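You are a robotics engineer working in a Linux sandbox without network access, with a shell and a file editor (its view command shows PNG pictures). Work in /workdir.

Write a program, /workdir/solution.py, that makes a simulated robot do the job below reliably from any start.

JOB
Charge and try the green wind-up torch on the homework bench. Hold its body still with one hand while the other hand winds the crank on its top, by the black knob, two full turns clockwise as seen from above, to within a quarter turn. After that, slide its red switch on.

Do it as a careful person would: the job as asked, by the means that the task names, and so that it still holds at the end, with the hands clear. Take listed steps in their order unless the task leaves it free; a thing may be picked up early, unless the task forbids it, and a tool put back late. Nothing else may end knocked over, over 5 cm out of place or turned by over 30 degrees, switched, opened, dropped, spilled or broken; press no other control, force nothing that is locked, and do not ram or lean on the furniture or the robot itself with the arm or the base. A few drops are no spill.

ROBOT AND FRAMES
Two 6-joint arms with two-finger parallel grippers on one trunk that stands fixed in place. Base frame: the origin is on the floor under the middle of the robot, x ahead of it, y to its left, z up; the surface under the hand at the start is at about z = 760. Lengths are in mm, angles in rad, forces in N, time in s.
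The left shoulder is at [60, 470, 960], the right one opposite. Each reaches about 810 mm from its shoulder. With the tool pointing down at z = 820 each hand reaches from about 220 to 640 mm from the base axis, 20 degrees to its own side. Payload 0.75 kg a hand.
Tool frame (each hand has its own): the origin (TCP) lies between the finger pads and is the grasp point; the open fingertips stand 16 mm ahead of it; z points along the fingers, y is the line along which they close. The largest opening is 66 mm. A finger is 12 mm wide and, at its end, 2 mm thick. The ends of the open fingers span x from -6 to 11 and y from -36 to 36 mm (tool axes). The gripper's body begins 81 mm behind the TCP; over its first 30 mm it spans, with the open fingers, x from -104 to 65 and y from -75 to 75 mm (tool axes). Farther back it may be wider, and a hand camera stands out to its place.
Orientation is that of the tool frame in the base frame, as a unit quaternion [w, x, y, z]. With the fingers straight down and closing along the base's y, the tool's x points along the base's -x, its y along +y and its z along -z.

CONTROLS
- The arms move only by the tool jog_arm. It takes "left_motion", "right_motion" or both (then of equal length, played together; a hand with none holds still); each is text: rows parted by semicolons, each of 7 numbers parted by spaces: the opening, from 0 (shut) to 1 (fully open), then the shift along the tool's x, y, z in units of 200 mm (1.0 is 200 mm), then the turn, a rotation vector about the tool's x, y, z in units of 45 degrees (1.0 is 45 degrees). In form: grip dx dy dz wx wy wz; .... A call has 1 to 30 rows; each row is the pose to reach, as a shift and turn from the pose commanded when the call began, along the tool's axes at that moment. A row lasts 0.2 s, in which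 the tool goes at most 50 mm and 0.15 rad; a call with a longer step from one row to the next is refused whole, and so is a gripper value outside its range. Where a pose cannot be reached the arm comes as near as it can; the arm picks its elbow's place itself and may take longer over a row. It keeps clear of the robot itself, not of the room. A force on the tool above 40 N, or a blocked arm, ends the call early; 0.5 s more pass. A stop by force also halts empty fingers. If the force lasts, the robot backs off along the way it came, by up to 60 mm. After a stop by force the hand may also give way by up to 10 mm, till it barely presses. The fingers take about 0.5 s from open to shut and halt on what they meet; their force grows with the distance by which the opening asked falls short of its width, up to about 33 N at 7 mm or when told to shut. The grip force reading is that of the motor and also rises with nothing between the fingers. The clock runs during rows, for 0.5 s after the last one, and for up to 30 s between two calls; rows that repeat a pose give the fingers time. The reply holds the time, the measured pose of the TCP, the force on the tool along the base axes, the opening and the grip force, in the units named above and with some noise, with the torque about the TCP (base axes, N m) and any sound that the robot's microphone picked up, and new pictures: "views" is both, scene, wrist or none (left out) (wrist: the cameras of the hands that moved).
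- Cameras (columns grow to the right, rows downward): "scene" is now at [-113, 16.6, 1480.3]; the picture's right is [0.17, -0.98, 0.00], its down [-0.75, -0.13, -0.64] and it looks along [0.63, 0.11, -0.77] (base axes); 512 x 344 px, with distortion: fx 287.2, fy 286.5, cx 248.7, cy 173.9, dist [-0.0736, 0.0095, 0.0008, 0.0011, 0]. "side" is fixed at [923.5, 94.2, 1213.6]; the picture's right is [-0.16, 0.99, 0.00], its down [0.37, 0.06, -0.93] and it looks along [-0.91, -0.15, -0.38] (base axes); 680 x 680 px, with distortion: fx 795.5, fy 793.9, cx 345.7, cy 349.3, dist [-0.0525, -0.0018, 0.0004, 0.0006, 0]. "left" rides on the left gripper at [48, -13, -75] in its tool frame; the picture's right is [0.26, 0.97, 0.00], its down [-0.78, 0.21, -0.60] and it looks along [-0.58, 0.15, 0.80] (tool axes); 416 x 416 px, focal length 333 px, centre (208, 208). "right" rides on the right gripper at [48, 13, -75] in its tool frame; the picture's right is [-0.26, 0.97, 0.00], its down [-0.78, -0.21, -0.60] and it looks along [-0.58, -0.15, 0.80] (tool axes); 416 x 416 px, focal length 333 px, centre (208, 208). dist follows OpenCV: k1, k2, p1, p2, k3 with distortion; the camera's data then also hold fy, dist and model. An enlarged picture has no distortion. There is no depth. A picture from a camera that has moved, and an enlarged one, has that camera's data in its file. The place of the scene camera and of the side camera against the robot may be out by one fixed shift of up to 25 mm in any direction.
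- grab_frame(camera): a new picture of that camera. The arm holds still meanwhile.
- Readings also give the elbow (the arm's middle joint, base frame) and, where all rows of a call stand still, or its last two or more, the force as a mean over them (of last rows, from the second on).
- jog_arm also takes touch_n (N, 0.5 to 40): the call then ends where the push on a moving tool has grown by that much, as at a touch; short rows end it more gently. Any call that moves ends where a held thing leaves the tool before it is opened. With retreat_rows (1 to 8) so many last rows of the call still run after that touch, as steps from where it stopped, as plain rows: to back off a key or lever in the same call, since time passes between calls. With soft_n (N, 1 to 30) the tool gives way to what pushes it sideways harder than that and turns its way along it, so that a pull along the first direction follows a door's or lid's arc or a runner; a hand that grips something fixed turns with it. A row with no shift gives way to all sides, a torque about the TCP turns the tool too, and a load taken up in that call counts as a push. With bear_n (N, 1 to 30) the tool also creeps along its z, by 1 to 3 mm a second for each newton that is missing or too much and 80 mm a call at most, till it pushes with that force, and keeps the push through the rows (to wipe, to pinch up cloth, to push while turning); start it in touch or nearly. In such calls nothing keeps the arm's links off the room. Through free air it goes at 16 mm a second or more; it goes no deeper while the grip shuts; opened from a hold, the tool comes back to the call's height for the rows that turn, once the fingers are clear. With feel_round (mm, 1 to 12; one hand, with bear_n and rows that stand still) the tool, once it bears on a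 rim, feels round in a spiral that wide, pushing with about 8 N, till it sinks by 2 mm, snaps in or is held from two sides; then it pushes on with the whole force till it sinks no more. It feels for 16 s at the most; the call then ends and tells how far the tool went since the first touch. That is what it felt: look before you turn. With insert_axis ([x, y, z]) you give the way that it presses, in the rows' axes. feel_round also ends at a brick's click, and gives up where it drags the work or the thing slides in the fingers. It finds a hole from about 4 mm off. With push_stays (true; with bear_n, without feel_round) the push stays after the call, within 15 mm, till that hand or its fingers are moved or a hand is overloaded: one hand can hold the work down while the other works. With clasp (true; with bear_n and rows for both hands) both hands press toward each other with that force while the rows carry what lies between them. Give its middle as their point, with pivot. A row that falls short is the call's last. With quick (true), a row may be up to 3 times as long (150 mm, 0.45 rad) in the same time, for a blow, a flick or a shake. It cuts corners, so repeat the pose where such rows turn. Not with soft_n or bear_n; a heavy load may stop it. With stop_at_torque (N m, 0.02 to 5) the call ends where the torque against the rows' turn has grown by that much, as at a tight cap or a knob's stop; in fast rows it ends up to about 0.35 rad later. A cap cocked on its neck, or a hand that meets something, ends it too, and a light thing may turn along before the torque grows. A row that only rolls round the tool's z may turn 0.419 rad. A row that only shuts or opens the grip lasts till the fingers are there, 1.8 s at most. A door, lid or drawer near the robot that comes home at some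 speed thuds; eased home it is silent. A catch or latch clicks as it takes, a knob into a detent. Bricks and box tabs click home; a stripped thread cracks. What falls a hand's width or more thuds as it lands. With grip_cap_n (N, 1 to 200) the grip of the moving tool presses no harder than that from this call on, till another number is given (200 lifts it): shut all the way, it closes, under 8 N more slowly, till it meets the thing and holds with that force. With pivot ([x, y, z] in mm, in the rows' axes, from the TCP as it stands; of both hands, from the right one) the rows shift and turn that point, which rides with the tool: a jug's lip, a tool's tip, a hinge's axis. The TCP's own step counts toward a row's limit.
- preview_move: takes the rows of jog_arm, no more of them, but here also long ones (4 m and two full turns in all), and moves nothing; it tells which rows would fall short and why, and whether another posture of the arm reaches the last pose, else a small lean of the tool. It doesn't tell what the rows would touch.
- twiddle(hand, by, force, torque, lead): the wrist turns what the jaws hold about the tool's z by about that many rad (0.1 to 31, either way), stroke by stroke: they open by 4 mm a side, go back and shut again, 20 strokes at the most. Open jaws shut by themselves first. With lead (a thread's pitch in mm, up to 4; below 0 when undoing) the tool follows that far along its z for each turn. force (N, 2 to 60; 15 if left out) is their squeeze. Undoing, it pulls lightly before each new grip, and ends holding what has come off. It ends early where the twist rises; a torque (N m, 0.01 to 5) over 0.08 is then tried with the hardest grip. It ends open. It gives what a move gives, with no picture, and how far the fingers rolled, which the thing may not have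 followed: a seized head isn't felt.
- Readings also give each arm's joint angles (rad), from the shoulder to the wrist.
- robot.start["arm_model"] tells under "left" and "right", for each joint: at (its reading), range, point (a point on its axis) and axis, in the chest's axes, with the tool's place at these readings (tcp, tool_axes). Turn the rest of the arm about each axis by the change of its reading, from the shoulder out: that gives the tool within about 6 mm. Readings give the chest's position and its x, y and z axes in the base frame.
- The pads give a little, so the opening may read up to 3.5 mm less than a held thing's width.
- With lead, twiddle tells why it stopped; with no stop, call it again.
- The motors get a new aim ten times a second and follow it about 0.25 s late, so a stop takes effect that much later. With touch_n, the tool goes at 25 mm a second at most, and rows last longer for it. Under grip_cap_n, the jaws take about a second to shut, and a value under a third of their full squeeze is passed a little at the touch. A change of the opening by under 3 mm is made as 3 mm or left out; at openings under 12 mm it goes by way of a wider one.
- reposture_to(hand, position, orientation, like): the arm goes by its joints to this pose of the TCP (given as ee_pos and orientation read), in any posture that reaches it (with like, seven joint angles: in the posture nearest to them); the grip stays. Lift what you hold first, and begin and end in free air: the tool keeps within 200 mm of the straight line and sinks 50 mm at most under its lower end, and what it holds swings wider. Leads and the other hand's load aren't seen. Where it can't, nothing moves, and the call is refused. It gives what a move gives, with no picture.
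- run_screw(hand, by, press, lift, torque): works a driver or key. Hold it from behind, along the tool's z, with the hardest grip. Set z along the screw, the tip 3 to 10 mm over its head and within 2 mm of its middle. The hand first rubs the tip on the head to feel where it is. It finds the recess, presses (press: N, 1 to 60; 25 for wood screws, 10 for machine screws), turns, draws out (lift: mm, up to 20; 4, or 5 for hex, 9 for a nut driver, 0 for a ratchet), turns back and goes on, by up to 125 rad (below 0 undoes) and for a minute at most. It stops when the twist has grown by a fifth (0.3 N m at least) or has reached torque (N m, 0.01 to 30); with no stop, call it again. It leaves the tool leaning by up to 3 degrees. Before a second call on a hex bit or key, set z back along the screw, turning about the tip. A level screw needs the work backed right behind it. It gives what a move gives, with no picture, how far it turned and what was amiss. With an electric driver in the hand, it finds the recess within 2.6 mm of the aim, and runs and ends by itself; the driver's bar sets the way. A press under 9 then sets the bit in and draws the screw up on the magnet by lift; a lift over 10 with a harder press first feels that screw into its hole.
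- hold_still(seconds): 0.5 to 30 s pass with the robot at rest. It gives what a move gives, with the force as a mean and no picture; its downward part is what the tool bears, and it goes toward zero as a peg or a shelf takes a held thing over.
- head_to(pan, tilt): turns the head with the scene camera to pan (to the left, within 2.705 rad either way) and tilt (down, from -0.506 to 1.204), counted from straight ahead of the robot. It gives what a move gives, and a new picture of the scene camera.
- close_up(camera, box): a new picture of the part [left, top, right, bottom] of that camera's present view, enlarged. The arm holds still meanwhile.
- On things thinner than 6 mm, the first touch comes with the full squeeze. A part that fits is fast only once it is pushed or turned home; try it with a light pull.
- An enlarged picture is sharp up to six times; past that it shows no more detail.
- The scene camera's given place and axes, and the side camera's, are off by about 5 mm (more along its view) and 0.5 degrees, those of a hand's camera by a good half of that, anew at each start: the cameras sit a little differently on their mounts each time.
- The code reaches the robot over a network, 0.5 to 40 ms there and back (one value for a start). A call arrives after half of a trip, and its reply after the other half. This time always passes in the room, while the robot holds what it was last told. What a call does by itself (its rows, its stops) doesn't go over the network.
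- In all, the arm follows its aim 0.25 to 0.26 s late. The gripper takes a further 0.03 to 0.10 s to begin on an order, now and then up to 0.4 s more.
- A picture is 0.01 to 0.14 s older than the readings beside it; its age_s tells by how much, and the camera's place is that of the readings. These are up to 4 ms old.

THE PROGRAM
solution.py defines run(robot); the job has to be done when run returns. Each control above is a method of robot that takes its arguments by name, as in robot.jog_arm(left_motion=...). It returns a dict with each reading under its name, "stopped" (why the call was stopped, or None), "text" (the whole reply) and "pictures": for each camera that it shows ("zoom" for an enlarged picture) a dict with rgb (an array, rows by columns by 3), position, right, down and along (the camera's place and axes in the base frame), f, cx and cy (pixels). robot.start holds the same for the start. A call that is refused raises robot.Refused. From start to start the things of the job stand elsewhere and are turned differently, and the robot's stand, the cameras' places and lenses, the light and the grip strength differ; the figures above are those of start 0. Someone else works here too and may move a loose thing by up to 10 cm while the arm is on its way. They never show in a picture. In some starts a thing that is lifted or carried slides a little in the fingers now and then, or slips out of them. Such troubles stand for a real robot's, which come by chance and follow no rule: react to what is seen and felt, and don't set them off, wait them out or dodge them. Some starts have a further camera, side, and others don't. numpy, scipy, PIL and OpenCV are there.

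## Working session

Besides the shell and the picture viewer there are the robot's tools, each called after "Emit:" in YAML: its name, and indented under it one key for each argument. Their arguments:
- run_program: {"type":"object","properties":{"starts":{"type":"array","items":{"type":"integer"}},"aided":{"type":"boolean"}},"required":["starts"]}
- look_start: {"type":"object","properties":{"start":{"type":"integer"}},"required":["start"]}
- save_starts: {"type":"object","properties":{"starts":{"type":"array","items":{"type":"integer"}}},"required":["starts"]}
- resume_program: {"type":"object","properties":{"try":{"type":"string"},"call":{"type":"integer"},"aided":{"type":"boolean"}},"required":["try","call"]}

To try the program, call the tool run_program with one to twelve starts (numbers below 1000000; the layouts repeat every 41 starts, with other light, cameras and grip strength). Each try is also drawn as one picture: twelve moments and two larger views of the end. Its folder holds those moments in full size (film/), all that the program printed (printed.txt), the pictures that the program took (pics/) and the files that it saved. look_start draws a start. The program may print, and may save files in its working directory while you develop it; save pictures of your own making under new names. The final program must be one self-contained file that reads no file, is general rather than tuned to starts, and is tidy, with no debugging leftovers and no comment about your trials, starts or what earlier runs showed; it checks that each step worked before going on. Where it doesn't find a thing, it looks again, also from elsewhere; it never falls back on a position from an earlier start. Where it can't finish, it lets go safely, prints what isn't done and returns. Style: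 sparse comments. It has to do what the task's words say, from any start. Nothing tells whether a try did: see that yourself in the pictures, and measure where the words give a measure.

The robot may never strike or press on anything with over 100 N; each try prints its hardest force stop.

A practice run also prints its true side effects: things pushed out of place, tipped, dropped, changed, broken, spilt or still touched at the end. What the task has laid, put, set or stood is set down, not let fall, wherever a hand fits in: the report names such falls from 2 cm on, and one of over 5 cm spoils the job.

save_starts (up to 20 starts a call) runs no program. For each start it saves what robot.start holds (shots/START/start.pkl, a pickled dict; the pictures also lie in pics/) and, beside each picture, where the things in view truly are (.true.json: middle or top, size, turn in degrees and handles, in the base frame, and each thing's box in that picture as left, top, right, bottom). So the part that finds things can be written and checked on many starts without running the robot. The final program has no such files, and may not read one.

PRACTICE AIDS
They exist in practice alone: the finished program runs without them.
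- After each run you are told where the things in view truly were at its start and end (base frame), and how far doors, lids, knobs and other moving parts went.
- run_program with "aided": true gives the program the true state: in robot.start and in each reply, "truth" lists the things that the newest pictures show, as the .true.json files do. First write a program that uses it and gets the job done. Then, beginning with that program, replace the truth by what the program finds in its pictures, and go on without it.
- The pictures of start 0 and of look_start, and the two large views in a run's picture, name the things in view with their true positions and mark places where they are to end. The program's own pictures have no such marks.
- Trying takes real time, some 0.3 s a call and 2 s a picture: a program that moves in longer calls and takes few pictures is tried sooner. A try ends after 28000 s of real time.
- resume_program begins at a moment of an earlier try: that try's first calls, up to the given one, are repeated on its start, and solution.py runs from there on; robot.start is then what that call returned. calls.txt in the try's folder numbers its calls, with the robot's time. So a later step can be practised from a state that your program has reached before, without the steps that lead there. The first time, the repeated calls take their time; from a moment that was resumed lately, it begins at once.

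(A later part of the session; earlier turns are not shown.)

```bash
cd /workdir && ls && wc -l src/*.py dev/hooks.py && cat src/10_geometry.py src/20_vision.py
```

```text
dev
pics
runs
shots
solution.py
src
start0
  207 src/10_geometry.py
  309 src/20_vision.py
  186 src/25_plan.py
  201 src/30_arms.py
  315 src/40_job.py
   75 dev/hooks.py
 1293 total
"""Wind the torch's crank two turns clockwise while holding its body, then slide its switch on.

Lengths are in mm, angles in rad. Poses are 4 x 4 matrices. The torch's frame lies on the bench
under its middle, with x from the lens to the crank end.
"""
import itertools

import cv2
import numpy as np
from scipy.spatial import ConvexHull
from scipy.spatial.transform import Rotation

BENCH = 760.0
HANDS = {"left": -1, "right": 1}
OTHER = {"left": "right", "right": "left"}
rad = np.radians


class Unfinished(Exception):
    """The job cannot be carried on."""


class Setback(Exception):
    """A step has failed in a way that letting go and starting afresh may mend."""


# ---------------------------------------------------------------- poses

def turn(x=0.0, y=0.0, z=0.0):
    return Rotation.from_rotvec([x, y, z]).as_matrix()


def rotvec(matrix):
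    return Rotation.from_matrix(matrix[:3, :3]).as_rotvec()


def pose(rotation=np.eye(3), position=(0, 0, 0)):
    result = np.eye(4)
    result[:3, :3], result[:3, 3] = rotation, position
    return result


def raised(frame, height):
    return pose(position=(0, 0, height)) @ frame


def apply(frame, points):
    return np.asarray(points) @ np.swapaxes(frame[..., :3, :3], -1, -2) + frame[..., None, :3, 3]


def lying(x, y, yaw):
    """The frame, or a stack of frames, of something flat on the bench."""
    frame = np.tile(np.eye(4), np.broadcast(x, y, yaw).shape + (1, 1))
    frame[..., 0, 0] = frame[..., 1, 1] = np.cos(yaw)
    frame[..., 0, 1], frame[..., 1, 0] = -np.sin(yaw), np.sin(yaw)
    frame[..., 0, 3], frame[..., 1, 3], frame[..., 2, 3] = x, y, BENCH
    return frame


def heading(frame):
    return np.arctan2(frame[..., 1, 0], frame[..., 0, 0])


def levelled(frame):
    return lying(frame[0, 3], frame[1, 3], heading(frame))


def wrap(angle):
    return (angle + np.pi) % (2 * np.pi) - np.pi


def apart(a, b):
    return np.linalg.norm(a[:3, 3] - b[:3, 3]), np.linalg.norm(rotvec(a[:3, :3].T @ b[:3, :3]))


def steps_needed(a, b, step, angle):
    return max(1, int(np.ceil(max(np.array(apart(a, b)) / [step, angle]))))


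def line(a, b, count):
    """Evenly spaced poses after a, up to b."""
    way, spin = b[:3, 3] - a[:3, 3], rotvec(a[:3, :3].T @ b[:3, :3])
    return [pose(a[:3, :3] @ turn(*(spin * s)), a[:3, 3] + way * s) for s in np.arange(1, count + 1) / count]


# ---------------------------------------------------------------- arm kinematics

SHOULDER = np.array([60.0, -470.0, 960.0])
UPPER_ARM, ELBOW_BEND, FOREARM, WRIST = 305.85, 0.196, 300.0, 199.7


def forward(hand, q):
    swing = turn(z=q[0])
    forearm = swing @ turn(y=q[1] + q[2])
    tool = forearm @ turn(z=q[3]) @ turn(y=q[4]) @ turn(z=q[5])
    elbow = SHOULDER * [1, HANDS[hand], 1] + UPPER_ARM * (swing @ turn(y=q[1] + ELBOW_BEND))[:, 2]
    return pose(tool, elbow + FOREARM * forearm[:, 2] + WRIST * tool[:, 2])


def inverse(hand, tool):
    """Joint angles for a pose or a stack of poses, elbow up and wrist bent down."""
    tool = np.asarray(tool)
    x, y, z = np.moveaxis(tool[..., :3, 3] - WRIST * tool[..., :3, 2] - SHOULDER * [1, HANDS[hand], 1], -1, 0)
    swing, chord, span = np.arctan2(y, x), np.arctan2(np.hypot(x, y), z), np.sqrt(x * x + y * y + z * z)
    upper = chord - np.arccos(np.clip((UPPER_ARM**2 + span**2 - FOREARM**2) / (2 * UPPER_ARM * span), -1, 1))
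    lower = chord + np.arccos(np.clip((FOREARM**2 + span**2 - UPPER_ARM**2) / (2 * FOREARM * span), -1, 1))
    along = np.stack([np.cos(swing) * np.sin(lower), np.sin(swing) * np.sin(lower), np.cos(lower)], -1)
    across = np.stack([-np.sin(swing), np.cos(swing), 0 * swing], -1)
    m = np.stack([np.cross(across, along), across, along], -2) @ tool[..., :3, :3]
    return np.stack([swing, upper - ELBOW_BEND, lower - upper + ELBOW_BEND, np.arctan2(m[..., 1, 2], m[..., 0, 2]),
                     np.arccos(np.clip(m[..., 2, 2], -1, 1)), np.arctan2(m[..., 2, 1], -m[..., 2, 0])], -1)


def jacobian(hand, q, point):
    """The way (m/rad) that each joint moves a point given in the tool's frame."""
    moves = np.array([apply(forward(hand, q + step), point)[0] for step in 0.001 * np.eye(6)])
    return (moves - apply(forward(hand, q), point)).T


def joint_room(q):
    """Roughly the angle left before a joint's end, the stretched arm or the straight wrist."""
    q = np.moveaxis(q, -1, 0)
    return np.min([1.7 - abs(q[0]), 1.17 - q[1], 0.4 * (q[2] - 0.55), 2.9 - q[2], 0.7 * (2.95 - abs(q[3])),
                   0.7 * (q[4] - 0.15), 2.12 - q[4], 0.7 * (2.95 - abs(q[5]))], 0)


# ---------------------------------------------------------------- shapes

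def ball(count):
    k = np.arange(count) + 0.5
    z = 1 - 2 * k / count
    return np.c_[np.sqrt(1 - z * z) * np.cos(2.4 * k), np.sqrt(1 - z * z) * np.sin(2.4 * k), z]


def corners(*spans):
    return np.array(list(itertools.product(*spans)), float)


def rounded_box(centre, half, radius, count):
    """Surface points, each with its normal."""
    normals = ball(count)
    return np.stack([centre + np.sign(normals) * (np.array(half) - radius) + radius * normals, normals])


def cylinder(radius, low, high, rounding):
    normals = ball(600)
    outward = normals * [1, 1, 0] / np.linalg.norm(normals[:, :2], axis=1, keepdims=True)
    heights = np.where(normals[:, 2:] > 0, high - rounding, low + rounding)
    return np.stack([outward * (radius - rounding) + heights * [0, 0, 1] + rounding * normals, normals])


def moved(frame, shape):
    return np.stack([apply(frame, shape[0]), shape[1] @ frame[:3, :3].T])


BODY_WIDTH, BODY_TOP = 55.0, 45.0
PIVOT, THROW, KNOB_WIDTH, KNOB_TOP = np.array([38.5, 0.0, 0.0]), 35.0, 16.0, 88.0
SWITCH, SWITCH_HALF, SWITCH_TRAVEL = np.array([-43.8, -4.0, 50.7]), (4.0, 6.9, 5.9), 14.0
SHAPES = {"body": rounded_box((8.5, 0, 22.5), (74.9, 27.3, 22.4), 12.0, 1500),
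          "head": moved(pose(turn(y=np.pi / 2), (0, 0, 22.5)), cylinder(21.1, -83.7, -64.0, 1.0)),
          "switch": rounded_box(SWITCH, SWITCH_HALF, 2.0, 300),
          "knob": moved(pose(position=(THROW, 0, 0)), cylinder(KNOB_WIDTH / 2, 60.0, KNOB_TOP, 1.0)),
          "lever": rounded_box((16, 0, 57), (22, 5.5, 2), 0.5, 60),
          "hub": cylinder(8.0, 55.0, 59.0, 0.5)}


def knob_at(crank):
    return PIVOT + THROW * np.array([np.cos(crank), np.sin(crank), 0])


def part_frame(name, crank, slide):
    if name in ("knob", "lever", "hub"):
        return pose(turn(z=crank), PIVOT)
    return pose(position=(slide * (name == "switch"), 0, 0))


def torch_parts(frame, crank, slide):
    return {name: moved(frame @ part_frame(name, crank, slide), shape) for name, shape in SHAPES.items()}


PAD = np.array([4.0, 0.0, 10.0])
HAND_BLOCKS = [corners((-30, 30), (-77, 77), (-106, -81)), corners((-35, 35), (-35, 35), (-230, -100)),
               corners((45, 65), (-23, 23), (-92, -70)),
               np.array([[x, y, z] for x, z in ((-104, -108), (-93, -92), (-30, -110), (-61, -142)) for y in (-23, 23)])]


def finger(side, gap):
    outline = np.array([[-0.9, -0.4, 15.5], [8.9, -0.4, 15.5], [-0.9, 1.1, 15.5], [8.9, 1.1, 15.5],
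                        [-20.9, 5.0, -40.5], [24.0, 5.0, -40.5], [-17.0, 28.4, -40.5], [19.2, 28.4, -40.5]])
    return (outline + [0, gap / 2, 0]) * [1, side, 1]


def finger_root(side, gap):
    return (corners((-24, 28), (5, 27), (-81, -40)) + [0, gap / 2, 0]) * [1, side, 1]


def hand_parts(gap):
    return [part(side, gap) for part in (finger, finger_root) for side in (-1, 1)] + HAND_BLOCKS


def grip_pose(point, pointing, tilt, pad=PAD):
    """Tool pose with the pads at the point, the fingers tilted towards a direction and the camera above them."""
    rotation = turn(z=pointing) @ turn(y=np.pi - tilt) @ turn(z=np.pi)
    return pose(rotation, np.asarray(point) - rotation @ pad)



# ---------------------------------------------------------------- pictures

def is_green(c):
    return (c[..., 1] > 1.05 * c[..., 0] + 2) & (c[..., 1] > 1.3 * c[..., 2]) & (c[..., 1] > 25)


def is_red(c):
    return (c[..., 0] > 1.9 * c[..., 1] + 10) & (c[..., 0] > 1.9 * c[..., 2]) & (c[..., 0] > 60)


def is_wood(c):
    r, g, b = np.moveaxis(c, -1, 0)
    return (r > 1.08 * g) & (r < 1.65 * g) & (g > 1.16 * b) & (g < 2.6 * b) & (r > 65)


def is_black(c):
    return (c.max(-1) < 75) & ~is_green(c)


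def is_grey(c):
    return (c.max(-1) - c.min(-1) < 10 + 0.2 * c.max(-1)) & ~is_green(c)


def is_dull(c):
    return is_black(c) | is_grey(c) & (c.max(-1) < 140)


# For each colour: its test, the channel weights that set it off, and the least step at an edge.
GREEN, RED = (is_green, (-1.0, 1.3, -0.3), 16), (is_red, (1.0, -1.0, 0.0), 30)
BLACK, METAL = (is_dull, (-0.6, -0.6, 0.9), 18), (is_grey, (-0.3, -0.7, 1.0), 16)
FINGER = (is_black, (-0.5, -0.5, 0.0), 25)
# For each part: its colour, and the parts that may lie in front of it.
LOOKS = {"body": (GREEN, ("head", "switch", "knob", "lever", "hub")), "switch": (RED, ("knob", "lever", "hub")),
         "head": (BLACK, ("body", "switch", "knob")), "knob": (BLACK, ()), "lever": (METAL, ("knob", "hub"))}


class View:
    """An undistorted picture, its camera, and the pixels that the robot's hands hide."""

    def __init__(self, picture):
        rgb = np.ascontiguousarray(picture["rgb"])
        self.focal = np.array([picture["f"], picture.get("fy") or picture["f"]])
        self.centre = np.array([picture["cx"], picture["cy"]])
        if picture.get("dist") is not None:
            matrix = np.array([[self.focal[0], 0, self.centre[0]], [0, self.focal[1], self.centre[1]], [0, 0, 1]])
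            rgb = cv2.undistort(rgb, matrix, np.array(picture["dist"], float))
        self.rgb = rgb.astype(np.float32)
        axes = np.array([picture["right"], picture["down"], picture["along"]]).T
        self.camera = pose(Rotation.from_matrix(axes).as_matrix(), picture["position"])
        self.hidden = np.zeros(rgb.shape[:2], bool)

    def depth(self, points):
        return (points - self.camera[:3, 3]) @ self.camera[:3, 2]

    def project(self, points):
        local = (points - self.camera[:3, 3]) @ self.camera[:3, :3]
        return local[..., :2] / np.maximum(local[..., 2:], 5.0) * self.focal + self.centre

    def ground(self, pixel, height):
        ray = self.camera[:3, :3] @ np.append((pixel - self.centre) / self.focal, 1)
        return self.camera[:3, 3] + ray * (height - self.camera[2, 3]) / min(ray[2], -1e-3)

    def sample(self, pixels, image=None, outside=0):
        image = self.rgb if image is None else image.astype(np.float32)
        maps = np.clip(pixels, -9, 9999).astype(np.float32)
        return cv2.remap(image, maps[..., 0], maps[..., 1], cv2.INTER_LINEAR, borderValue=(outside,) * 3)

    def region(self, points, grow=0):
        mask = np.zeros(self.hidden.shape, np.uint8)
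        if (self.depth(points) > 5).any():
            hull = cv2.convexHull(np.round(self.project(points)).astype(np.int32))
            cv2.fillConvexPoly(mask, hull, 1)
            if grow >= 1:
                cv2.polylines(mask, [hull], True, 1, 2 * int(min(grow, 60)))
        return mask > 0

    def hide(self, points, margin):
        self.hidden |= self.region(points, margin * self.focal[0] / max(self.depth(points).mean(), 40))

    def facing(self, shape):
        """A glossy part's points without the sides seen at a grazing angle, which mirror the bench."""
        points, normals = shape
        sight = self.camera[:3, 3] - points
        return points[(normals[:, 2] > 0) | ((sight * normals).sum(1) > 0.25 * np.linalg.norm(sight, axis=1))]

    def outline(self, points, spacing):
        """Points along a convex part's silhouette, with their pixels and outward normals."""
        points = points[self.depth(points) > 15]
        if len(points) < 4:
            return np.zeros((0, 3)), np.zeros((0, 2)), np.zeros((0, 2))
        order = cv2.convexHull(self.project(points).astype(np.float32), returnPoints=False)[:, 0]
        ring = points[np.append(order, order[0])]
        pixels, depth = self.project(ring), self.depth(ring)
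        sides = np.diff(pixels, axis=0)
        lengths = np.linalg.norm(sides, axis=1) + 1e-9
        ends = np.cumsum(lengths)
        marks = np.arange(spacing / 2, ends[-1], spacing)
        i = np.searchsorted(ends, marks)
        share = 1 - (ends[i] - marks) / lengths[i]
        share = share / depth[i + 1] / (share / depth[i + 1] + (1 - share) / depth[i])
        spots = ring[i] + share[:, None] * (ring[i + 1] - ring[i])
        return spots, self.project(spots), sides[i][:, ::-1] * [1, -1] / lengths[i, None]

    def edges(self, points, colour, reach, spacing, covered):
        """Where a part's silhouette really runs: model points, found pixels, normals, and how many were sought."""
        spots, pixels, normals = self.outline(points, spacing)
        if len(spots):
            free = self.sample(pixels[:, None] + np.array([-3, 0, 3])[:, None] * normals[:, None], covered, 1).max(1) == 0
            spots, pixels, normals = spots[free], pixels[free], normals[free]
        if not len(spots):
            return spots, pixels, normals, 0
        test, weights, least = colour
        steps = np.arange(-reach - 4, reach + 4.1, 0.5)
        places = pixels[:, None] + steps[:, None] * normals[:, None]
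        colours, blocked = self.sample(places), self.sample(places, self.hidden, 1) > 0
        level, inside = colours @ np.array(weights), test(colours)
        drop = level[:, :-6] - level[:, 6:]
        beyond = ~inside[:, 14:-2] & ~inside[:, 16:] | (level[:, 2:-14] - level[:, 14:-2] > 1.6 * least)
        fits = inside[:, :-16] & inside[:, 2:-14] & beyond & (drop[:, 5:-5] > least)
        fits &= ~blocked[:, :-16] & ~blocked[:, 16:]
        score = fits * drop[:, 5:-5] * (1 - 0.3 * abs(steps[8:-8]) / reach)
        window = score.argmax(1)[:, None] + np.arange(11)
        peak = np.take_along_axis(drop, window, 1)
        peak = np.maximum(peak - 0.6 * peak.max(1, keepdims=True), 0) + 1e-9
        offset = (peak * steps[window + 3]).sum(1) / peak.sum(1)
        found = score.max(1) > 0
        return spots[found], (pixels + offset[:, None] * normals)[found], normals[found], len(spots)


def solve(misfit, start, mean, spread, scale):
    """Robust least squares with a Gaussian prior; gives the values, their covariance and the last misfits."""
    values = np.array(start, float)
    for _ in range(4):
        errors = misfit(values)
        slope = np.stack([(misfit(values + 0.01 * step) - errors) / 0.01 for step in np.eye(len(values))], 1)
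        weights = 1 / (1 + (errors / scale) ** 2) / max(scale, 1.0) ** 2
        normal = slope.T @ (slope * weights[:, None]) + np.diag(1 / spread**2)
        values -= np.linalg.solve(normal, slope.T @ (errors * weights) + (values - mean) / spread**2)
    return values, np.linalg.inv(normal), misfit(values)


def mount_offset(view, tool, gap):
    """How far a hand's camera sits off its nominal place (tool axes), from the outline of the open fingers."""
    fingers = [finger(side, gap) for side in (-1, 1)]
    covered = np.zeros(view.hidden.shape, bool)
    covered[int(0.8 * len(covered)):] = True
    best, best_count = None, 0
    for start in ((0, 0, 0), (2, 0, 3), (-2, 0, -3), (0, 3, 0), (0, -3, 0)):
        offset = np.array(start, float)
        for reach in (16, 9, 5, 3):
            found = [view.edges(apply(tool, f - offset), FINGER, reach, 5, covered) for f in fingers]
            spots, pixels, normals = (np.concatenate([f[k] for f in found]) for k in range(3))
            spots = spots + tool[:3, :3] @ offset

            def misfit(values):
                return ((view.project(spots - tool[:3, :3] @ values) - pixels) * normals).sum(1)

            offset, _, errors = solve(misfit, offset, 0, np.full(3, 3.0), max(reach / 4, 0.7))
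        count = (abs(errors) < 1).sum()
        if count > max(best_count, 0.45 * sum(f[3] for f in found)) and abs(offset).max() < 12:
            best, best_count = offset, count
    return best


class Sighting:
    """The torch as one picture shows it: its frame, the crank's angle and the switch's travel."""

    def __init__(self, frame, crank, slide):
        self.frame, self.crank, self.slide = frame, crank, slide
        self.matched, self.sought = dict.fromkeys(LOOKS, 0), dict.fromkeys(LOOKS, 0)
        self.doubt = np.full(8, np.inf)
        self.green_inside, self.green_around = 0.0, 1.0

    def shows(self, part, least, share):
        return self.matched[part] >= max(least, share * self.sought[part])

    def shows_crank(self):
        return self.matched["knob"] + self.matched["lever"] >= 10 and self.doubt[6] < 5

    def sound(self):
        switch_fits = self.sought["switch"] < 12 or self.shows("switch", 0, 0.3)
        colour_fits = self.green_inside > 0.7 and self.green_around < 0.15
        return self.shows("body", 18, 0.35) and switch_fits and colour_fits and self.doubt[:2].max() < 2


def fit_outline(view, guess, slack, reaches):
    """Fit the torch's silhouettes to a picture.

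    slack: how far the guess may be off in height (mm), tilt and crank angle (degrees) and switch travel (mm).
    """
    middle = np.array([0.0, 0.0, 35.0])
    anchor = apply(guess.frame, middle)[0]
    spread = np.array([25, 25, slack[0], slack[1], slack[1], 12, min(slack[2], 20), slack[3]], float)

    def state(v):
        rotation = guess.frame[:3, :3] @ turn(*rad(v[3:6]))
        frame = pose(rotation, anchor + guess.frame[:3, :3] @ v[:3] - rotation @ middle)
        return frame, guess.crank + rad(v[6]), guess.slide + v[7]

    def place(name, frame, crank, slide):
        return frame @ part_frame(name, crank, slide)

    values = np.zeros(8)
    for reach in reaches:
        now = state(values)
        parts, found = torch_parts(*now), {}
        regions = {name: view.region(shape[0], 2) for name, shape in parts.items()}
        for name, (colour, covers) in LOOKS.items():
            covered = np.any([view.hidden] + [regions[other] for other in covers], 0)
            spots, *edges = view.edges(view.facing(parts[name]), colour, reach, 6 if name == "body" else 4, covered)
            found[name] = apply(np.linalg.inv(place(name, *now)), spots), *edges

        def misfit(v):
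            trial = state(v)
            return np.concatenate([((view.project(apply(place(name, *trial), spots)) - pixels) * normals).sum(1)
                                   for name, (spots, pixels, normals, _) in found.items()])

        values, covariance, errors = solve(misfit, values, 0, spread, max(reach / 4, 0.8))
    result = Sighting(*state(values))
    result.doubt = np.sqrt(np.diag(covariance))
    close = abs(errors) < max(1.8, 0.7 * view.focal[0] / view.depth(anchor))
    for name, hits in zip(found, np.split(close, np.cumsum([len(f[0]) for f in found.values()]))):
        result.matched[name], result.sought[name] = int(hits.sum()), found[name][3]
    bare = ~np.any([view.hidden] + [regions[other] for other in LOOKS["body"][1]], 0)
    inside = bare & view.region(view.facing(parts["body"]))
    around = bare & view.region(parts["body"][0], 9) & ~view.region(parts["body"][0], 3)
    result.green_inside, result.green_around = (is_green(view.rgb[m]).sum() / max(m.sum(), 1) for m in (inside, around))
    return result


def rough_frames(view, near, reach, yaws, slide):
    """The likeliest flat poses of the torch near a place, by matching its silhouette in a plan view."""
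    cell, height, half = 2.5, BENCH + 35, 56
    more = int(reach / cell)
    seen = ~view.hidden * 1.0
    green, black, red = (test(view.rgb) * seen for test in (is_green, is_black, is_red))
    evidence = {"body": green - 0.8 * (seen - green) + 0.5 * black, "switch": 4 * red - green, "head": 0.6 * black - green}
    axis = np.arange(-half - more, half + more + 1) * cell
    grid = np.stack(np.broadcast_arrays(near[0] + axis[None], near[1] + axis[:, None], height), -1)
    plans = {name: view.sample(view.project(grid), image) for name, image in evidence.items()}
    eye, results = view.camera[:3, 3], []
    for yaw in yaws:
        parts, shapes = torch_parts(lying(near[0], near[1], yaw), 0, slide), {}
        for name in evidence:
            rays = parts[name][0] - eye
            plan = (eye + rays * (height - eye[2]) / np.minimum(rays[:, 2:], -10))[:, :2] - near[:2]
            hull = cv2.convexHull(np.round(plan / cell + half).astype(np.int32))
            shapes[name] = cv2.fillConvexPoly(np.zeros((2 * half + 1,) * 2, np.float32), hull, 1)
        shapes["head"] *= 1 - shapes["body"]
        shapes["body"] *= 1 - shapes["switch"]
        score = sum(cv2.matchTemplate(plans[name], shapes[name], cv2.TM_CCORR) for name in evidence)
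        _, value, _, (i, j) = cv2.minMaxLoc(score)
        results.append((value, lying(near[0] + (i - more) * cell, near[1] + (j - more) * cell, yaw)))
    return [frame for _, frame in sorted(results, key=lambda r: -r[0])]


def rough_crank(view, frame, angles):
    """The angle at which the picture best shows a bare lever and a black knob."""
    lever = corners(np.linspace(11, 27, 6), (-2.5, 0, 2.5), (59,))
    knob = corners(THROW + np.array([-4, 0, 4]), (-4, 0, 4), (76, 82, 88))
    coloured = is_green(view.rgb) | is_wood(view.rgb)
    bare = np.where(view.hidden, 0.5, ~coloured)
    black = np.where(view.hidden, 0.5, 0.5 * is_dull(view.rgb) + 0.5 * ~coloured)
    frames = np.array([frame @ pose(turn(z=a), PIVOT) for a in angles])
    score = sum(view.sample(view.project(apply(frames, dots)), image, 0.5).mean(1)
                for dots, image in ((lever, bare), (knob, black)))
    offsets = wrap(angles - angles[score.argmax()])
    return angles[score.argmax()] + offsets[(score >= score.max() - 0.03) & (abs(offsets) < 0.4)].mean()


def rough_slide(view, frame):
    """The travel at which the picture best shows the red switch."""
    travels = np.arange(-3, SWITCH_TRAVEL + 3.1, 0.5)
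    top = SWITCH + corners((-3, -1, 1, 3), (-4, 0, 4), (SWITCH_HALF[2],))
    score = view.sample(view.project(apply(frame, top + travels[:, None, None] * [1, 0, 0])), is_red(view.rgb)).mean(1)
    return travels[score >= score.max() - 0.05].mean()


def search(view, guess, reach, yaws, slack):
    """Find the torch around a guess; None if no pose there matches the picture."""
    first = rough_frames(view, guess.frame[:3, 3], reach, heading(guess.frame) + yaws, guess.slide)
    starts = [first[0]] + [f for f in first if abs(wrap(heading(f) - heading(first[0]))) > 2][:1]
    starts = [rough_frames(view, f[:3, 3], 20, heading(f) + rad(np.arange(-8, 9, 4)), guess.slide)[0] for f in starts]
    cranks = guess.crank + rad(np.arange(-slack[2], slack[2] + 1, 4))
    best = None
    for frame in starts + [guess.frame]:
        seen = Sighting(frame, guess.crank, guess.slide)
        for reaches in ((14, 8, 5), (8, 5, 3, 3)):
            crank = rough_crank(view, seen.frame, cranks) if slack[2] > 20 else guess.crank
            slide = rough_slide(view, seen.frame) if slack[3] > 3 else guess.slide
            seen = fit_outline(view, Sighting(seen.frame, crank, slide), slack, reaches)
        if seen.sound() and (best is None or sum(seen.matched.values()) > sum(best.matched.values())):
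            best = seen
    return best


def green_places(view):
    """Bench positions of the green patches that are large enough to be the torch, largest first."""
    green = cv2.morphologyEx(is_green(view.rgb).astype(np.uint8), cv2.MORPH_CLOSE, np.ones((3, 3), np.uint8))
    _, _, stats, centres = cv2.connectedComponentsWithStats(green)
    places = []
    for area, centre in zip(stats[1:, cv2.CC_STAT_AREA], centres[1:]):
        place = view.ground(centre, BENCH + 30)
        size = area * (view.depth(place) / view.focal[0]) ** 2
        if 1200 < size < 25000 and np.hypot(*place[:2]) < 1100:
            places.append((size, place))
    return [place for _, place in sorted(places, key=lambda p: -p[0])]
```

```bash
cd /workdir && cat src/00*.py 2>/dev/null; cat src/25_plan.py src/30_arms.py
```

```text
# ---------------------------------------------------------------- where and how to take the torch

HOVER, LIFT = 100.0, 12.0
FRONT_GRIP = grip_pose((-36, 0, 22), 0, rad(40))
REAR_GRIP = grip_pose((62, 0, 22), np.pi, rad(40))
KNOB_PAD = PAD - [1.5, 0, 1.3]
SWITCH_FACE = SWITCH[0] - SWITCH_HALF[0]


def knob_grip(crank, yaw=0.0):
    return grip_pose(knob_at(crank) + [0, 0, 76], np.pi + yaw, rad(40), KNOB_PAD)


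def thumb(x, height):
    """Shut fingers with their leading edge at x and their lowest corner at a height over the body."""
    return grip_pose((x, SWITCH[1], BODY_TOP + height + 4), 0, rad(25), np.array([8.9, 0, 15.5]))


def vantage(grip):
    """A pose above a grip from which the hand's camera sees the torch between the fingers."""
    sight = grip[:3, :3] @ [44, 0, -85]
    back = sight[:2] * min(HOVER / sight[2], 110 / np.linalg.norm(sight[:2]))
    return pose(position=(*back, HOVER)) @ grip


FRONT_POSES = [FRONT_GRIP, vantage(FRONT_GRIP), thumb(SWITCH_FACE - 8, 0), thumb(SWITCH_FACE + 18, 0)]
REAR_POSES = [REAR_GRIP, vantage(REAR_GRIP)] + [knob_grip(a) for a in rad(np.arange(0, 360, 45))]
UPRIGHT_GRIPS = [grip_pose((0, 0, 22), pointing, 0) for pointing in (0, np.pi)]
YAWS = rad([15, 45, 70, 80, 90, 100, 110, 135, 165])
PLACES = lying(*corners(range(320, 541, 15), range(-180, 181, 20), np.r_[YAWS, -YAWS]).T)


def reach_room(hand, frames, poses):
    """The least joint room over some poses on the torch, going on from the first, for each place of the torch."""
    angles = inverse(hand, frames[:, None] @ np.array(poses))
    return joint_room(angles[:, :1] + wrap(angles - angles[:, :1])).min(1)


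def front_hand(frame):
    return "right" if heading(frame) > 0 else "left"


def work_room(frames):
    """The joint room that the tightest step of the job leaves, for each place of the torch."""
    rooms = [np.minimum(reach_room(hand, frames, FRONT_POSES), reach_room(OTHER[hand], frames, REAR_POSES))
             for hand in ("right", "left")]
    return np.where(heading(frames) > 0, *rooms)


def plan_stroke(hand, torch, crank, most):
    """Hand poses for a long stroke that the arm has room for. The knob doesn't spin, so the hand turns with it."""
    strokes = []
    for length in np.unique(np.minimum(rad([20, 30, 40, 50, 60]), most)):
        for first in np.arange(length - rad(35), rad(35.1), rad(5)):
            poses = [knob_grip(crank - gone, first - gone) for gone in np.linspace(0, length, 7)]
            room = reach_room(hand, torch[None], [knob_grip(crank)] + poses)[0]
            strokes.append((length + 8 * min(room, 0.18) + room - 0.1 * abs(first - length / 2), poses))
    return max(strokes, key=lambda stroke: stroke[0])[1]


def crank_under(grip):
    """The crank angle that brings the knob to a hand's pads."""
    x, y, _ = apply(grip, KNOB_PAD)[0] - PIVOT
    return np.arctan2(y, x)


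def misses_crank(grip, crank, margin=7.0):
    """Whether the open hand can come straight down to a grip without meeting the crank."""
    parts = torch_parts(np.eye(4), crank, 0)
    dots = np.vstack([parts["knob"][0, ::10], parts["hub"][0, ::20], parts["lever"][0]])
    dots = np.vstack([dots - [0, 0, drop] for drop in (0, 12, 24, 36)])
    local = apply(np.linalg.inv(grip), dots)
    faces = [ConvexHull(part).equations for part in hand_parts(66)]
    return all((local @ f[:, :3].T + f[:, 3]).max(1).min() > margin for f in faces)


def carrying_grips(crank):
    grips = [grip_pose((x, 0, 22), pointing, rad(tilt)) for x in (-45, -25, -5, 62)
             for pointing in (0, np.pi) for tilt in range(-30, 51, 10)]
    return [grip for grip in grips if misses_crank(grip, crank)]


class Bench:
    """A plan of the bench top from the scene camera: distances to its edge, to paper and to standing things."""
    CELL = 5.0
    SLAB = 22.0  # The slab's front face looks like so much more of its top.

    def __init__(self, view, sighting):
        self.origin = np.array([100.0, -900.0])
        x, y = np.meshgrid(np.arange(170) * self.CELL, np.arange(360) * self.CELL)
        pixels = view.project(np.stack([x + self.origin[0], y + self.origin[1], np.full(x.shape, BENCH)], -1))
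        parts = torch_parts(sighting.frame, sighting.crank, 0).values()
        own = view.sample(pixels, np.any([view.region(shape[0], 4) for shape in parts], 0)) > 0
        colours = view.sample(pixels)
        wood, light = is_wood(colours), colours.sum(-1)
        usual = np.median(light[wood])
        nearby = (self.distance(own) < 220) | (np.hypot(x + self.origin[0] - 450, y + self.origin[1]) < 420)
        lit = self.patches((wood & nearby & (light > 0.8 * usual)) | own, 7)
        top = self.filled([np.vstack([c for c in lit if cv2.contourArea(c) > 300])], x.shape)
        white = (colours.min(-1) > 0.3 * usual) & (colours[..., 2] > 0.8 * colours[..., 0])
        paper = self.filled([c for c in self.patches(white, 1) if cv2.contourArea(c) > 120], x.shape)
        self.to_edge = self.distance(~top) - self.distance(top) - self.SLAB
        self.to_paper = self.distance(paper)
        flat = wood | own | white | (light > 1.1 * usual) | (self.to_paper < 8)
        self.to_things = self.distance(~flat & (self.to_edge > 0))

    @staticmethod
    def patches(mask, least):
        mask = cv2.morphologyEx(mask.astype(np.uint8), cv2.MORPH_OPEN, np.ones((least, least), np.uint8))
        return cv2.findContours(mask, cv2.RETR_EXTERNAL, cv2.CHAIN_APPROX_SIMPLE)[0]

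    @staticmethod
    def filled(contours, shape):
        mask = np.zeros(shape, np.uint8)
        for contour in contours:
            cv2.fillConvexPoly(mask, cv2.convexHull(contour), 1)
        return mask > 0

    def distance(self, mask):
        return self.CELL * np.minimum(cv2.distanceTransform((~mask).astype(np.uint8), cv2.DIST_L2, 5), 200)

    def lack(self, plan, frames, points, wanted):
        """By how much the worst of some points falls short of a wanted distance, for each frame."""
        cells = np.round((apply(frames, points)[..., :2] - self.origin) / self.CELL).astype(int)
        i, j = np.moveaxis(np.clip(cells, 0, np.array(plan.shape[::-1]) - 1), -1, 0)
        return np.maximum(wanted - plan[j, i], 0).max(-1)

    def hazard(self, frames):
        """The cost of the torch lying at these places."""
        axis = corners(np.linspace(-60, 60, 5), (0,), (0,))
        return (0.002 * self.lack(self.to_edge, frames, np.zeros((1, 3)), 85)
                + 0.02 * self.lack(self.to_edge, frames, np.zeros((1, 3)), 45)
                + 0.005 * self.lack(self.to_edge, frames, axis, 25)
                + 0.01 * self.lack(self.to_things, frames, axis, 50))

    def crowding(self, frames, grips):
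        """The cost of the hand's low parts coming near standing things or the robot's deck."""
        parts = hand_parts(66)
        dots = np.vstack([(part[:, None] + part[None]).reshape(-1, 3) / 2 for part in parts])
        dots = np.unique(np.round(np.vstack([apply(grip, dots) for grip in grips]) / 15), axis=0) * 15
        dots = dots[dots[:, 2] < 100]
        deck = np.maximum(205 - apply(frames, dots)[..., 0], 0).max(-1)
        return 0.004 * self.lack(self.to_things, frames, dots, 30) + 0.01 * deck

    def fitness(self, frames):
        """How well the job can be done with the torch at these places."""
        on_paper = self.lack(self.to_paper, frames, corners(np.linspace(-70, 70, 5), (0,), (0,)), 45)
        return (np.minimum(work_room(frames), 0.24) - self.hazard(frames) - 0.002 * on_paper
                - self.crowding(frames, [FRONT_GRIP, REAR_GRIP]))


def way_between(start, goals, shares):
    """Frames on the straight way from the start to a goal, or to each of a stack of goals."""
    x, y = (start[k, 3] + (goals[..., k, 3, None] - start[k, 3]) * shares for k in (0, 1))
    return lying(x, y, heading(start) + wrap(heading(goals) - heading(start))[..., None] * shares)


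def plan_carry(bench, torch, choices):
    """The best of some (hand, grip) choices with its goal, as (score, hand, grip, goal), or None.

    A goal is a good place for the job or, failing that, one where the torch can be gripped anew.
    """
    fitness = bench.fitness(PLACES)
    regrip = np.max([reach_room(hand, PLACES, [grip]) for hand in HANDS for grip in UPRIGHT_GRIPS], 0)
    worth = np.maximum(fitness, fitness.max() - 0.18 + np.minimum(regrip - 0.25, 0) - bench.hazard(PLACES))
    goals, worth = PLACES[worth > fitness.max() - 0.3], worth[worth > fitness.max() - 0.3]
    ways = way_between(torch, goals, np.linspace(0, 1, 7))
    worth -= bench.hazard(ways).mean(1) + 0.0001 * np.linalg.norm(goals[:, :3, 3] - torch[:3, 3], axis=1)
    worth -= 0.02 * abs(wrap(heading(goals) - heading(torch)))
    best = None
    for hand, grip in choices:
        most = min(reach_room(hand, torch[None], [grip, raised(grip, HOVER), vantage(grip)])[0], 0.15)
        if most < 0.01:
            continue
        angles = inverse(hand, ways @ grip)
        room = np.minimum(joint_room(angles).min(1), reach_room(hand, goals, [raised(grip, HOVER)]))
        usable = (room > 0.005) & (abs(np.diff(angles, axis=1)).max((1, 2)) < 1.5)
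        awkward = 0.0007 * abs(apply(grip, PAD)[0, 0]) + 0.15 * max(-grip[2, 0], 0)
        score = np.where(usable, worth + np.minimum(room, most) - awkward, -np.inf)
        picks = np.argsort(-score)[:60]
        score = score[picks] - bench.crowding(ways[picks], [grip]).max(1)
        if score.max() > (best[0] if best else -np.inf):
            best = score.max(), hand, grip, goals[picks[score.argmax()]]
    return best


# ---------------------------------------------------------------- arms

# Joint reading minus command while a joint turns up (first row) or down; refined as the arm moves.
LAG = np.array([[-3, -12, -9, -4, -2, -8], [3, 32, 10, 4, 9, 8]]) / 1000
LAG_RANGE = np.array([10, 22, 16, 16, 16, 16]) / 1000
STIFFNESS = np.array([180, 190, 245, 100, 100, 50])  # N m/rad
DOWN = np.array([0.0, 0.0, -1.0])


class Rig:
    """The robot with its newest readings."""

    def __init__(self, robot):
        self.robot, self.reading = robot, robot.start
        self.arms = {hand: Arm(self, hand) for hand in HANDS}

    def send(self, paths):
        """Command poses as they are, for one arm or both together; False if the robot stopped short."""
        legs = [list(zip([arm.aim] + aims, aims)) for arm, aims in paths.items()]
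        counts = np.max([[steps_needed(a, b, 45, 0.14) for a, b in leg] for leg in legs], 0)
        poses = [[p for (a, b), count in zip(leg, counts) for p in line(a, b, count)] for leg in legs]
        for first in range(0, counts.sum(), 30):
            batch = {arm: aims[first:first + 30] for arm, aims in zip(paths, poses)}
            self.reading = self.robot.jog_arm(**{arm.hand + "_motion": arm.rows(aims) for arm, aims in batch.items()})
            for arm, aims in batch.items():
                arm.aim = aims[-1]
            if self.reading["stopped"]:
                # A stop sets the commands of both arms to where they are.
                for arm in self.arms.values():
                    arm.aim, arm.pushing = arm.read(), np.zeros(6)
            if self.reading["stopped"] or "out of reach" in self.reading["text"]:
                return False
        return True

    def view(self, picture, camera):
        """A picture with its camera where it really is and the hands blanked out."""
        view = View(picture)
        if camera in self.arms:
            arm = self.arms[camera]
            view.camera = arm.tool() @ pose(position=arm.mount) @ np.linalg.inv(arm.read()) @ view.camera
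        for hand, arm in self.arms.items():
            parts = hand_parts(arm.gap())
            for points in parts[:4] if hand == camera else parts:
                view.hide(apply(arm.tool(), points), 0.8 if hand == camera else 4)
        return view

    def picture(self, camera):
        return self.robot.grab_frame(camera=camera)["pictures"][camera]

    def scene(self, pan, tilt):
        self.reading = self.robot.head_to(pan=pan, tilt=tilt)
        return self.view(self.reading["pictures"]["scene"], "scene")

    def zoom(self, scene, place):
        half = np.array([60, 40])
        middle = np.clip(scene.project(place), half, np.array(scene.hidden.shape[::-1]) - half)
        box = [int(value) for value in np.r_[middle - half, middle + half]]
        return self.view(self.robot.close_up(camera="scene", box=box)["pictures"]["zoom"], "scene")


class Arm:
    """One arm. The poses that it takes and gives are where the fingers really are, as far as is known."""

    def __init__(self, rig, hand):
        self.rig, self.hand = rig, hand
        self.aim, self.opening = self.read(), 1.0
        self.lag, self.way = LAG.copy(), np.zeros(6)
        self.pushing, self.stance = np.zeros(6), None
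        self.bias, self.twist, self.offset, self.mount = np.zeros(6), np.eye(3), np.zeros(3), np.zeros(3)

    # ---- where the hand is

    def read(self):
        w, x, y, z = self.rig.reading[self.hand + "_orientation"]
        return pose(Rotation.from_quat([x, y, z, w]).as_matrix(), self.rig.reading[self.hand + "_ee_pos"])

    def gap(self):
        return self.rig.reading[self.hand + "_finger_gap"]

    def joints(self):
        return inverse(self.hand, self.read())

    def tool(self):
        model = forward(self.hand, self.joints() + self.bias)
        return pose(self.twist @ model[:3, :3], model[:3, 3] + self.offset)

    def joints_for(self, tool):
        return inverse(self.hand, pose(self.twist.T @ tool[:3, :3], tool[:3, 3] - self.offset)) - self.bias

    def correct(self, tool):
        """Note where the hand really is."""
        model = forward(self.hand, self.joints() + self.bias)
        self.twist, self.offset = tool[:3, :3] @ model[:3, :3].T, tool[:3, 3] - model[:3, 3]

    def calibrate(self, samples):
        """Find the errors of the joint readings from pairs of readings and real poses."""
        def misfit(values):
            models = [forward(self.hand, angles + rad(values[:6])) for angles, _ in samples]
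            return np.ravel([np.r_[model[:3, 3] + values[6:] - real[:3, 3], 60 * rotvec(model @ np.linalg.inv(real))]
                             for model, (_, real) in zip(models, samples)])

        tool = self.tool()
        self.bias = rad(solve(misfit, np.zeros(9), 0, np.array([3] + [1.5] * 5 + [50] * 3), 1.5)[0][:6])
        self.correct(tool)

    # ---- commands

    def rows(self, aims):
        steps = np.linalg.inv(self.aim) @ np.array(aims)
        rows = [np.r_[self.opening, step[:3, 3] / 200, rotvec(step) / rad(45)] for step in steps]
        return "; ".join(" ".join(f"{value:.5f}" for value in row) for row in rows)

    def lead(self, angles, force, point=PAD):
        """How far the joints' commands must lie ahead to exert a force at a point given in the tool's frame."""
        return force @ jacobian(self.hand, angles, point) / STIFFNESS

    def commands(self, path, leads):
        """The poses to command for a path of joint angles, each joint led by its friction and its load."""
        now, command = self.joints(), inverse(self.hand, self.aim) - self.pushing
        self.way, aims = np.zeros(6), []
        for angles, self.pushing in zip(path, leads):
            moving = abs(angles - now) > 0.0015
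            self.way = np.where(moving, np.sign(angles - now), self.way)
            now = np.where(moving, angles, now)
            command = np.where(self.way == 0, command, angles - np.where(self.way > 0, *self.lag))
            aims.append(forward(self.hand, command + self.pushing))
        return aims

    def slack(self):
        """The pose to command for staying here with every joint midway in its friction."""
        self.stance, self.pushing = self.joints() - self.lag.mean(0), np.zeros(6)
        return forward(self.hand, self.stance)

    def brace(self, down, force=np.zeros(3), point=PAD):
        """The pose to command for staying where the arm went slack, bearing down and exerting a further force."""
        self.pushing = self.lead(self.stance, down * DOWN) + self.lead(self.stance, force, point)
        return forward(self.hand, self.stance + self.pushing)

    # ---- moves

    def drive(self, path, learn=True):
        """Follow joint angles; in free air, learn the friction from how the joints trail."""
        done = self.rig.send({self: self.commands(path, np.zeros((len(path), 6)))})
        if done and learn:
            trailing = np.clip(self.joints() - inverse(self.hand, self.aim), LAG - LAG_RANGE, LAG + LAG_RANGE)
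            self.lag = np.where([self.way > 0, self.way < 0], trailing, self.lag)
        return done

    def limber(self):
        """Sway every joint both ways, in free air, to learn its friction and where its command lies."""
        middle, trailing = self.joints(), []
        sway = np.array([0.015, -0.03, 0.04, 0.03, -0.03, -0.03])
        for angles in (middle + sway, middle):
            if not self.drive([angles] * 2, learn=False):
                return
            trailing.append(self.joints() - inverse(self.hand, self.aim))
        measured = np.where([sway > 0, sway < 0], *trailing)
        shift = (measured - LAG).mean(0)
        excess = shift - np.clip(shift, -LAG_RANGE / 2, LAG_RANGE / 2)
        self.aim = forward(self.hand, inverse(self.hand, self.aim) + excess)
        self.lag = np.clip(measured - excess, LAG - LAG_RANGE, LAG + LAG_RANGE)

    def swing(self, target):
        """Go to a pose joint by joint, through free air."""
        start, end = self.joints(), self.joints_for(target)
        count = int(np.ceil(max(abs(end - start) * [14, 14, 14, 9, 9, 9]))) + 3
        shares = (1 - np.cos(np.pi * np.arange(1, count + 1) / count)) / 2
        return self.drive([start + (end - start) * share for share in shares], learn=False)

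    def move(self, target, step=12.0, learn=True):
        path = line(self.tool(), target, steps_needed(self.tool(), target, step, step / 200))
        return self.drive([self.joints_for(p) for p in path], learn)

    def settle(self, target, tolerance=1.5):
        """Take up what friction left over; gives the distance that remains."""
        for _ in range(3):
            distance, angle = apart(self.tool(), target)
            if distance < tolerance and angle < 0.02 or not self.drive([self.joints_for(target)] * 2):
                break
        return apart(self.tool(), target)[0]

    def grip(self, gap):
        self.opening = gap / 66
        self.rig.send({self: [self.aim] * 3})
        return self.gap()

    def rise(self, height):
        """Go straight up until the fingers are about so high over the bench."""
        for _ in range(2):
            lacking = BENCH + height - self.tool()[2, 3]
            if lacking > 8:
                self.move(raised(self.tool(), lacking), 15)

    def park(self):
        place = pose(turn(y=np.pi), (300, -380 * HANDS[self.hand], 1080))
        for _ in range(2):
            if apart(self.tool(), place)[0] > 70:
                self.rise(130)
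                self.swing(place)
```

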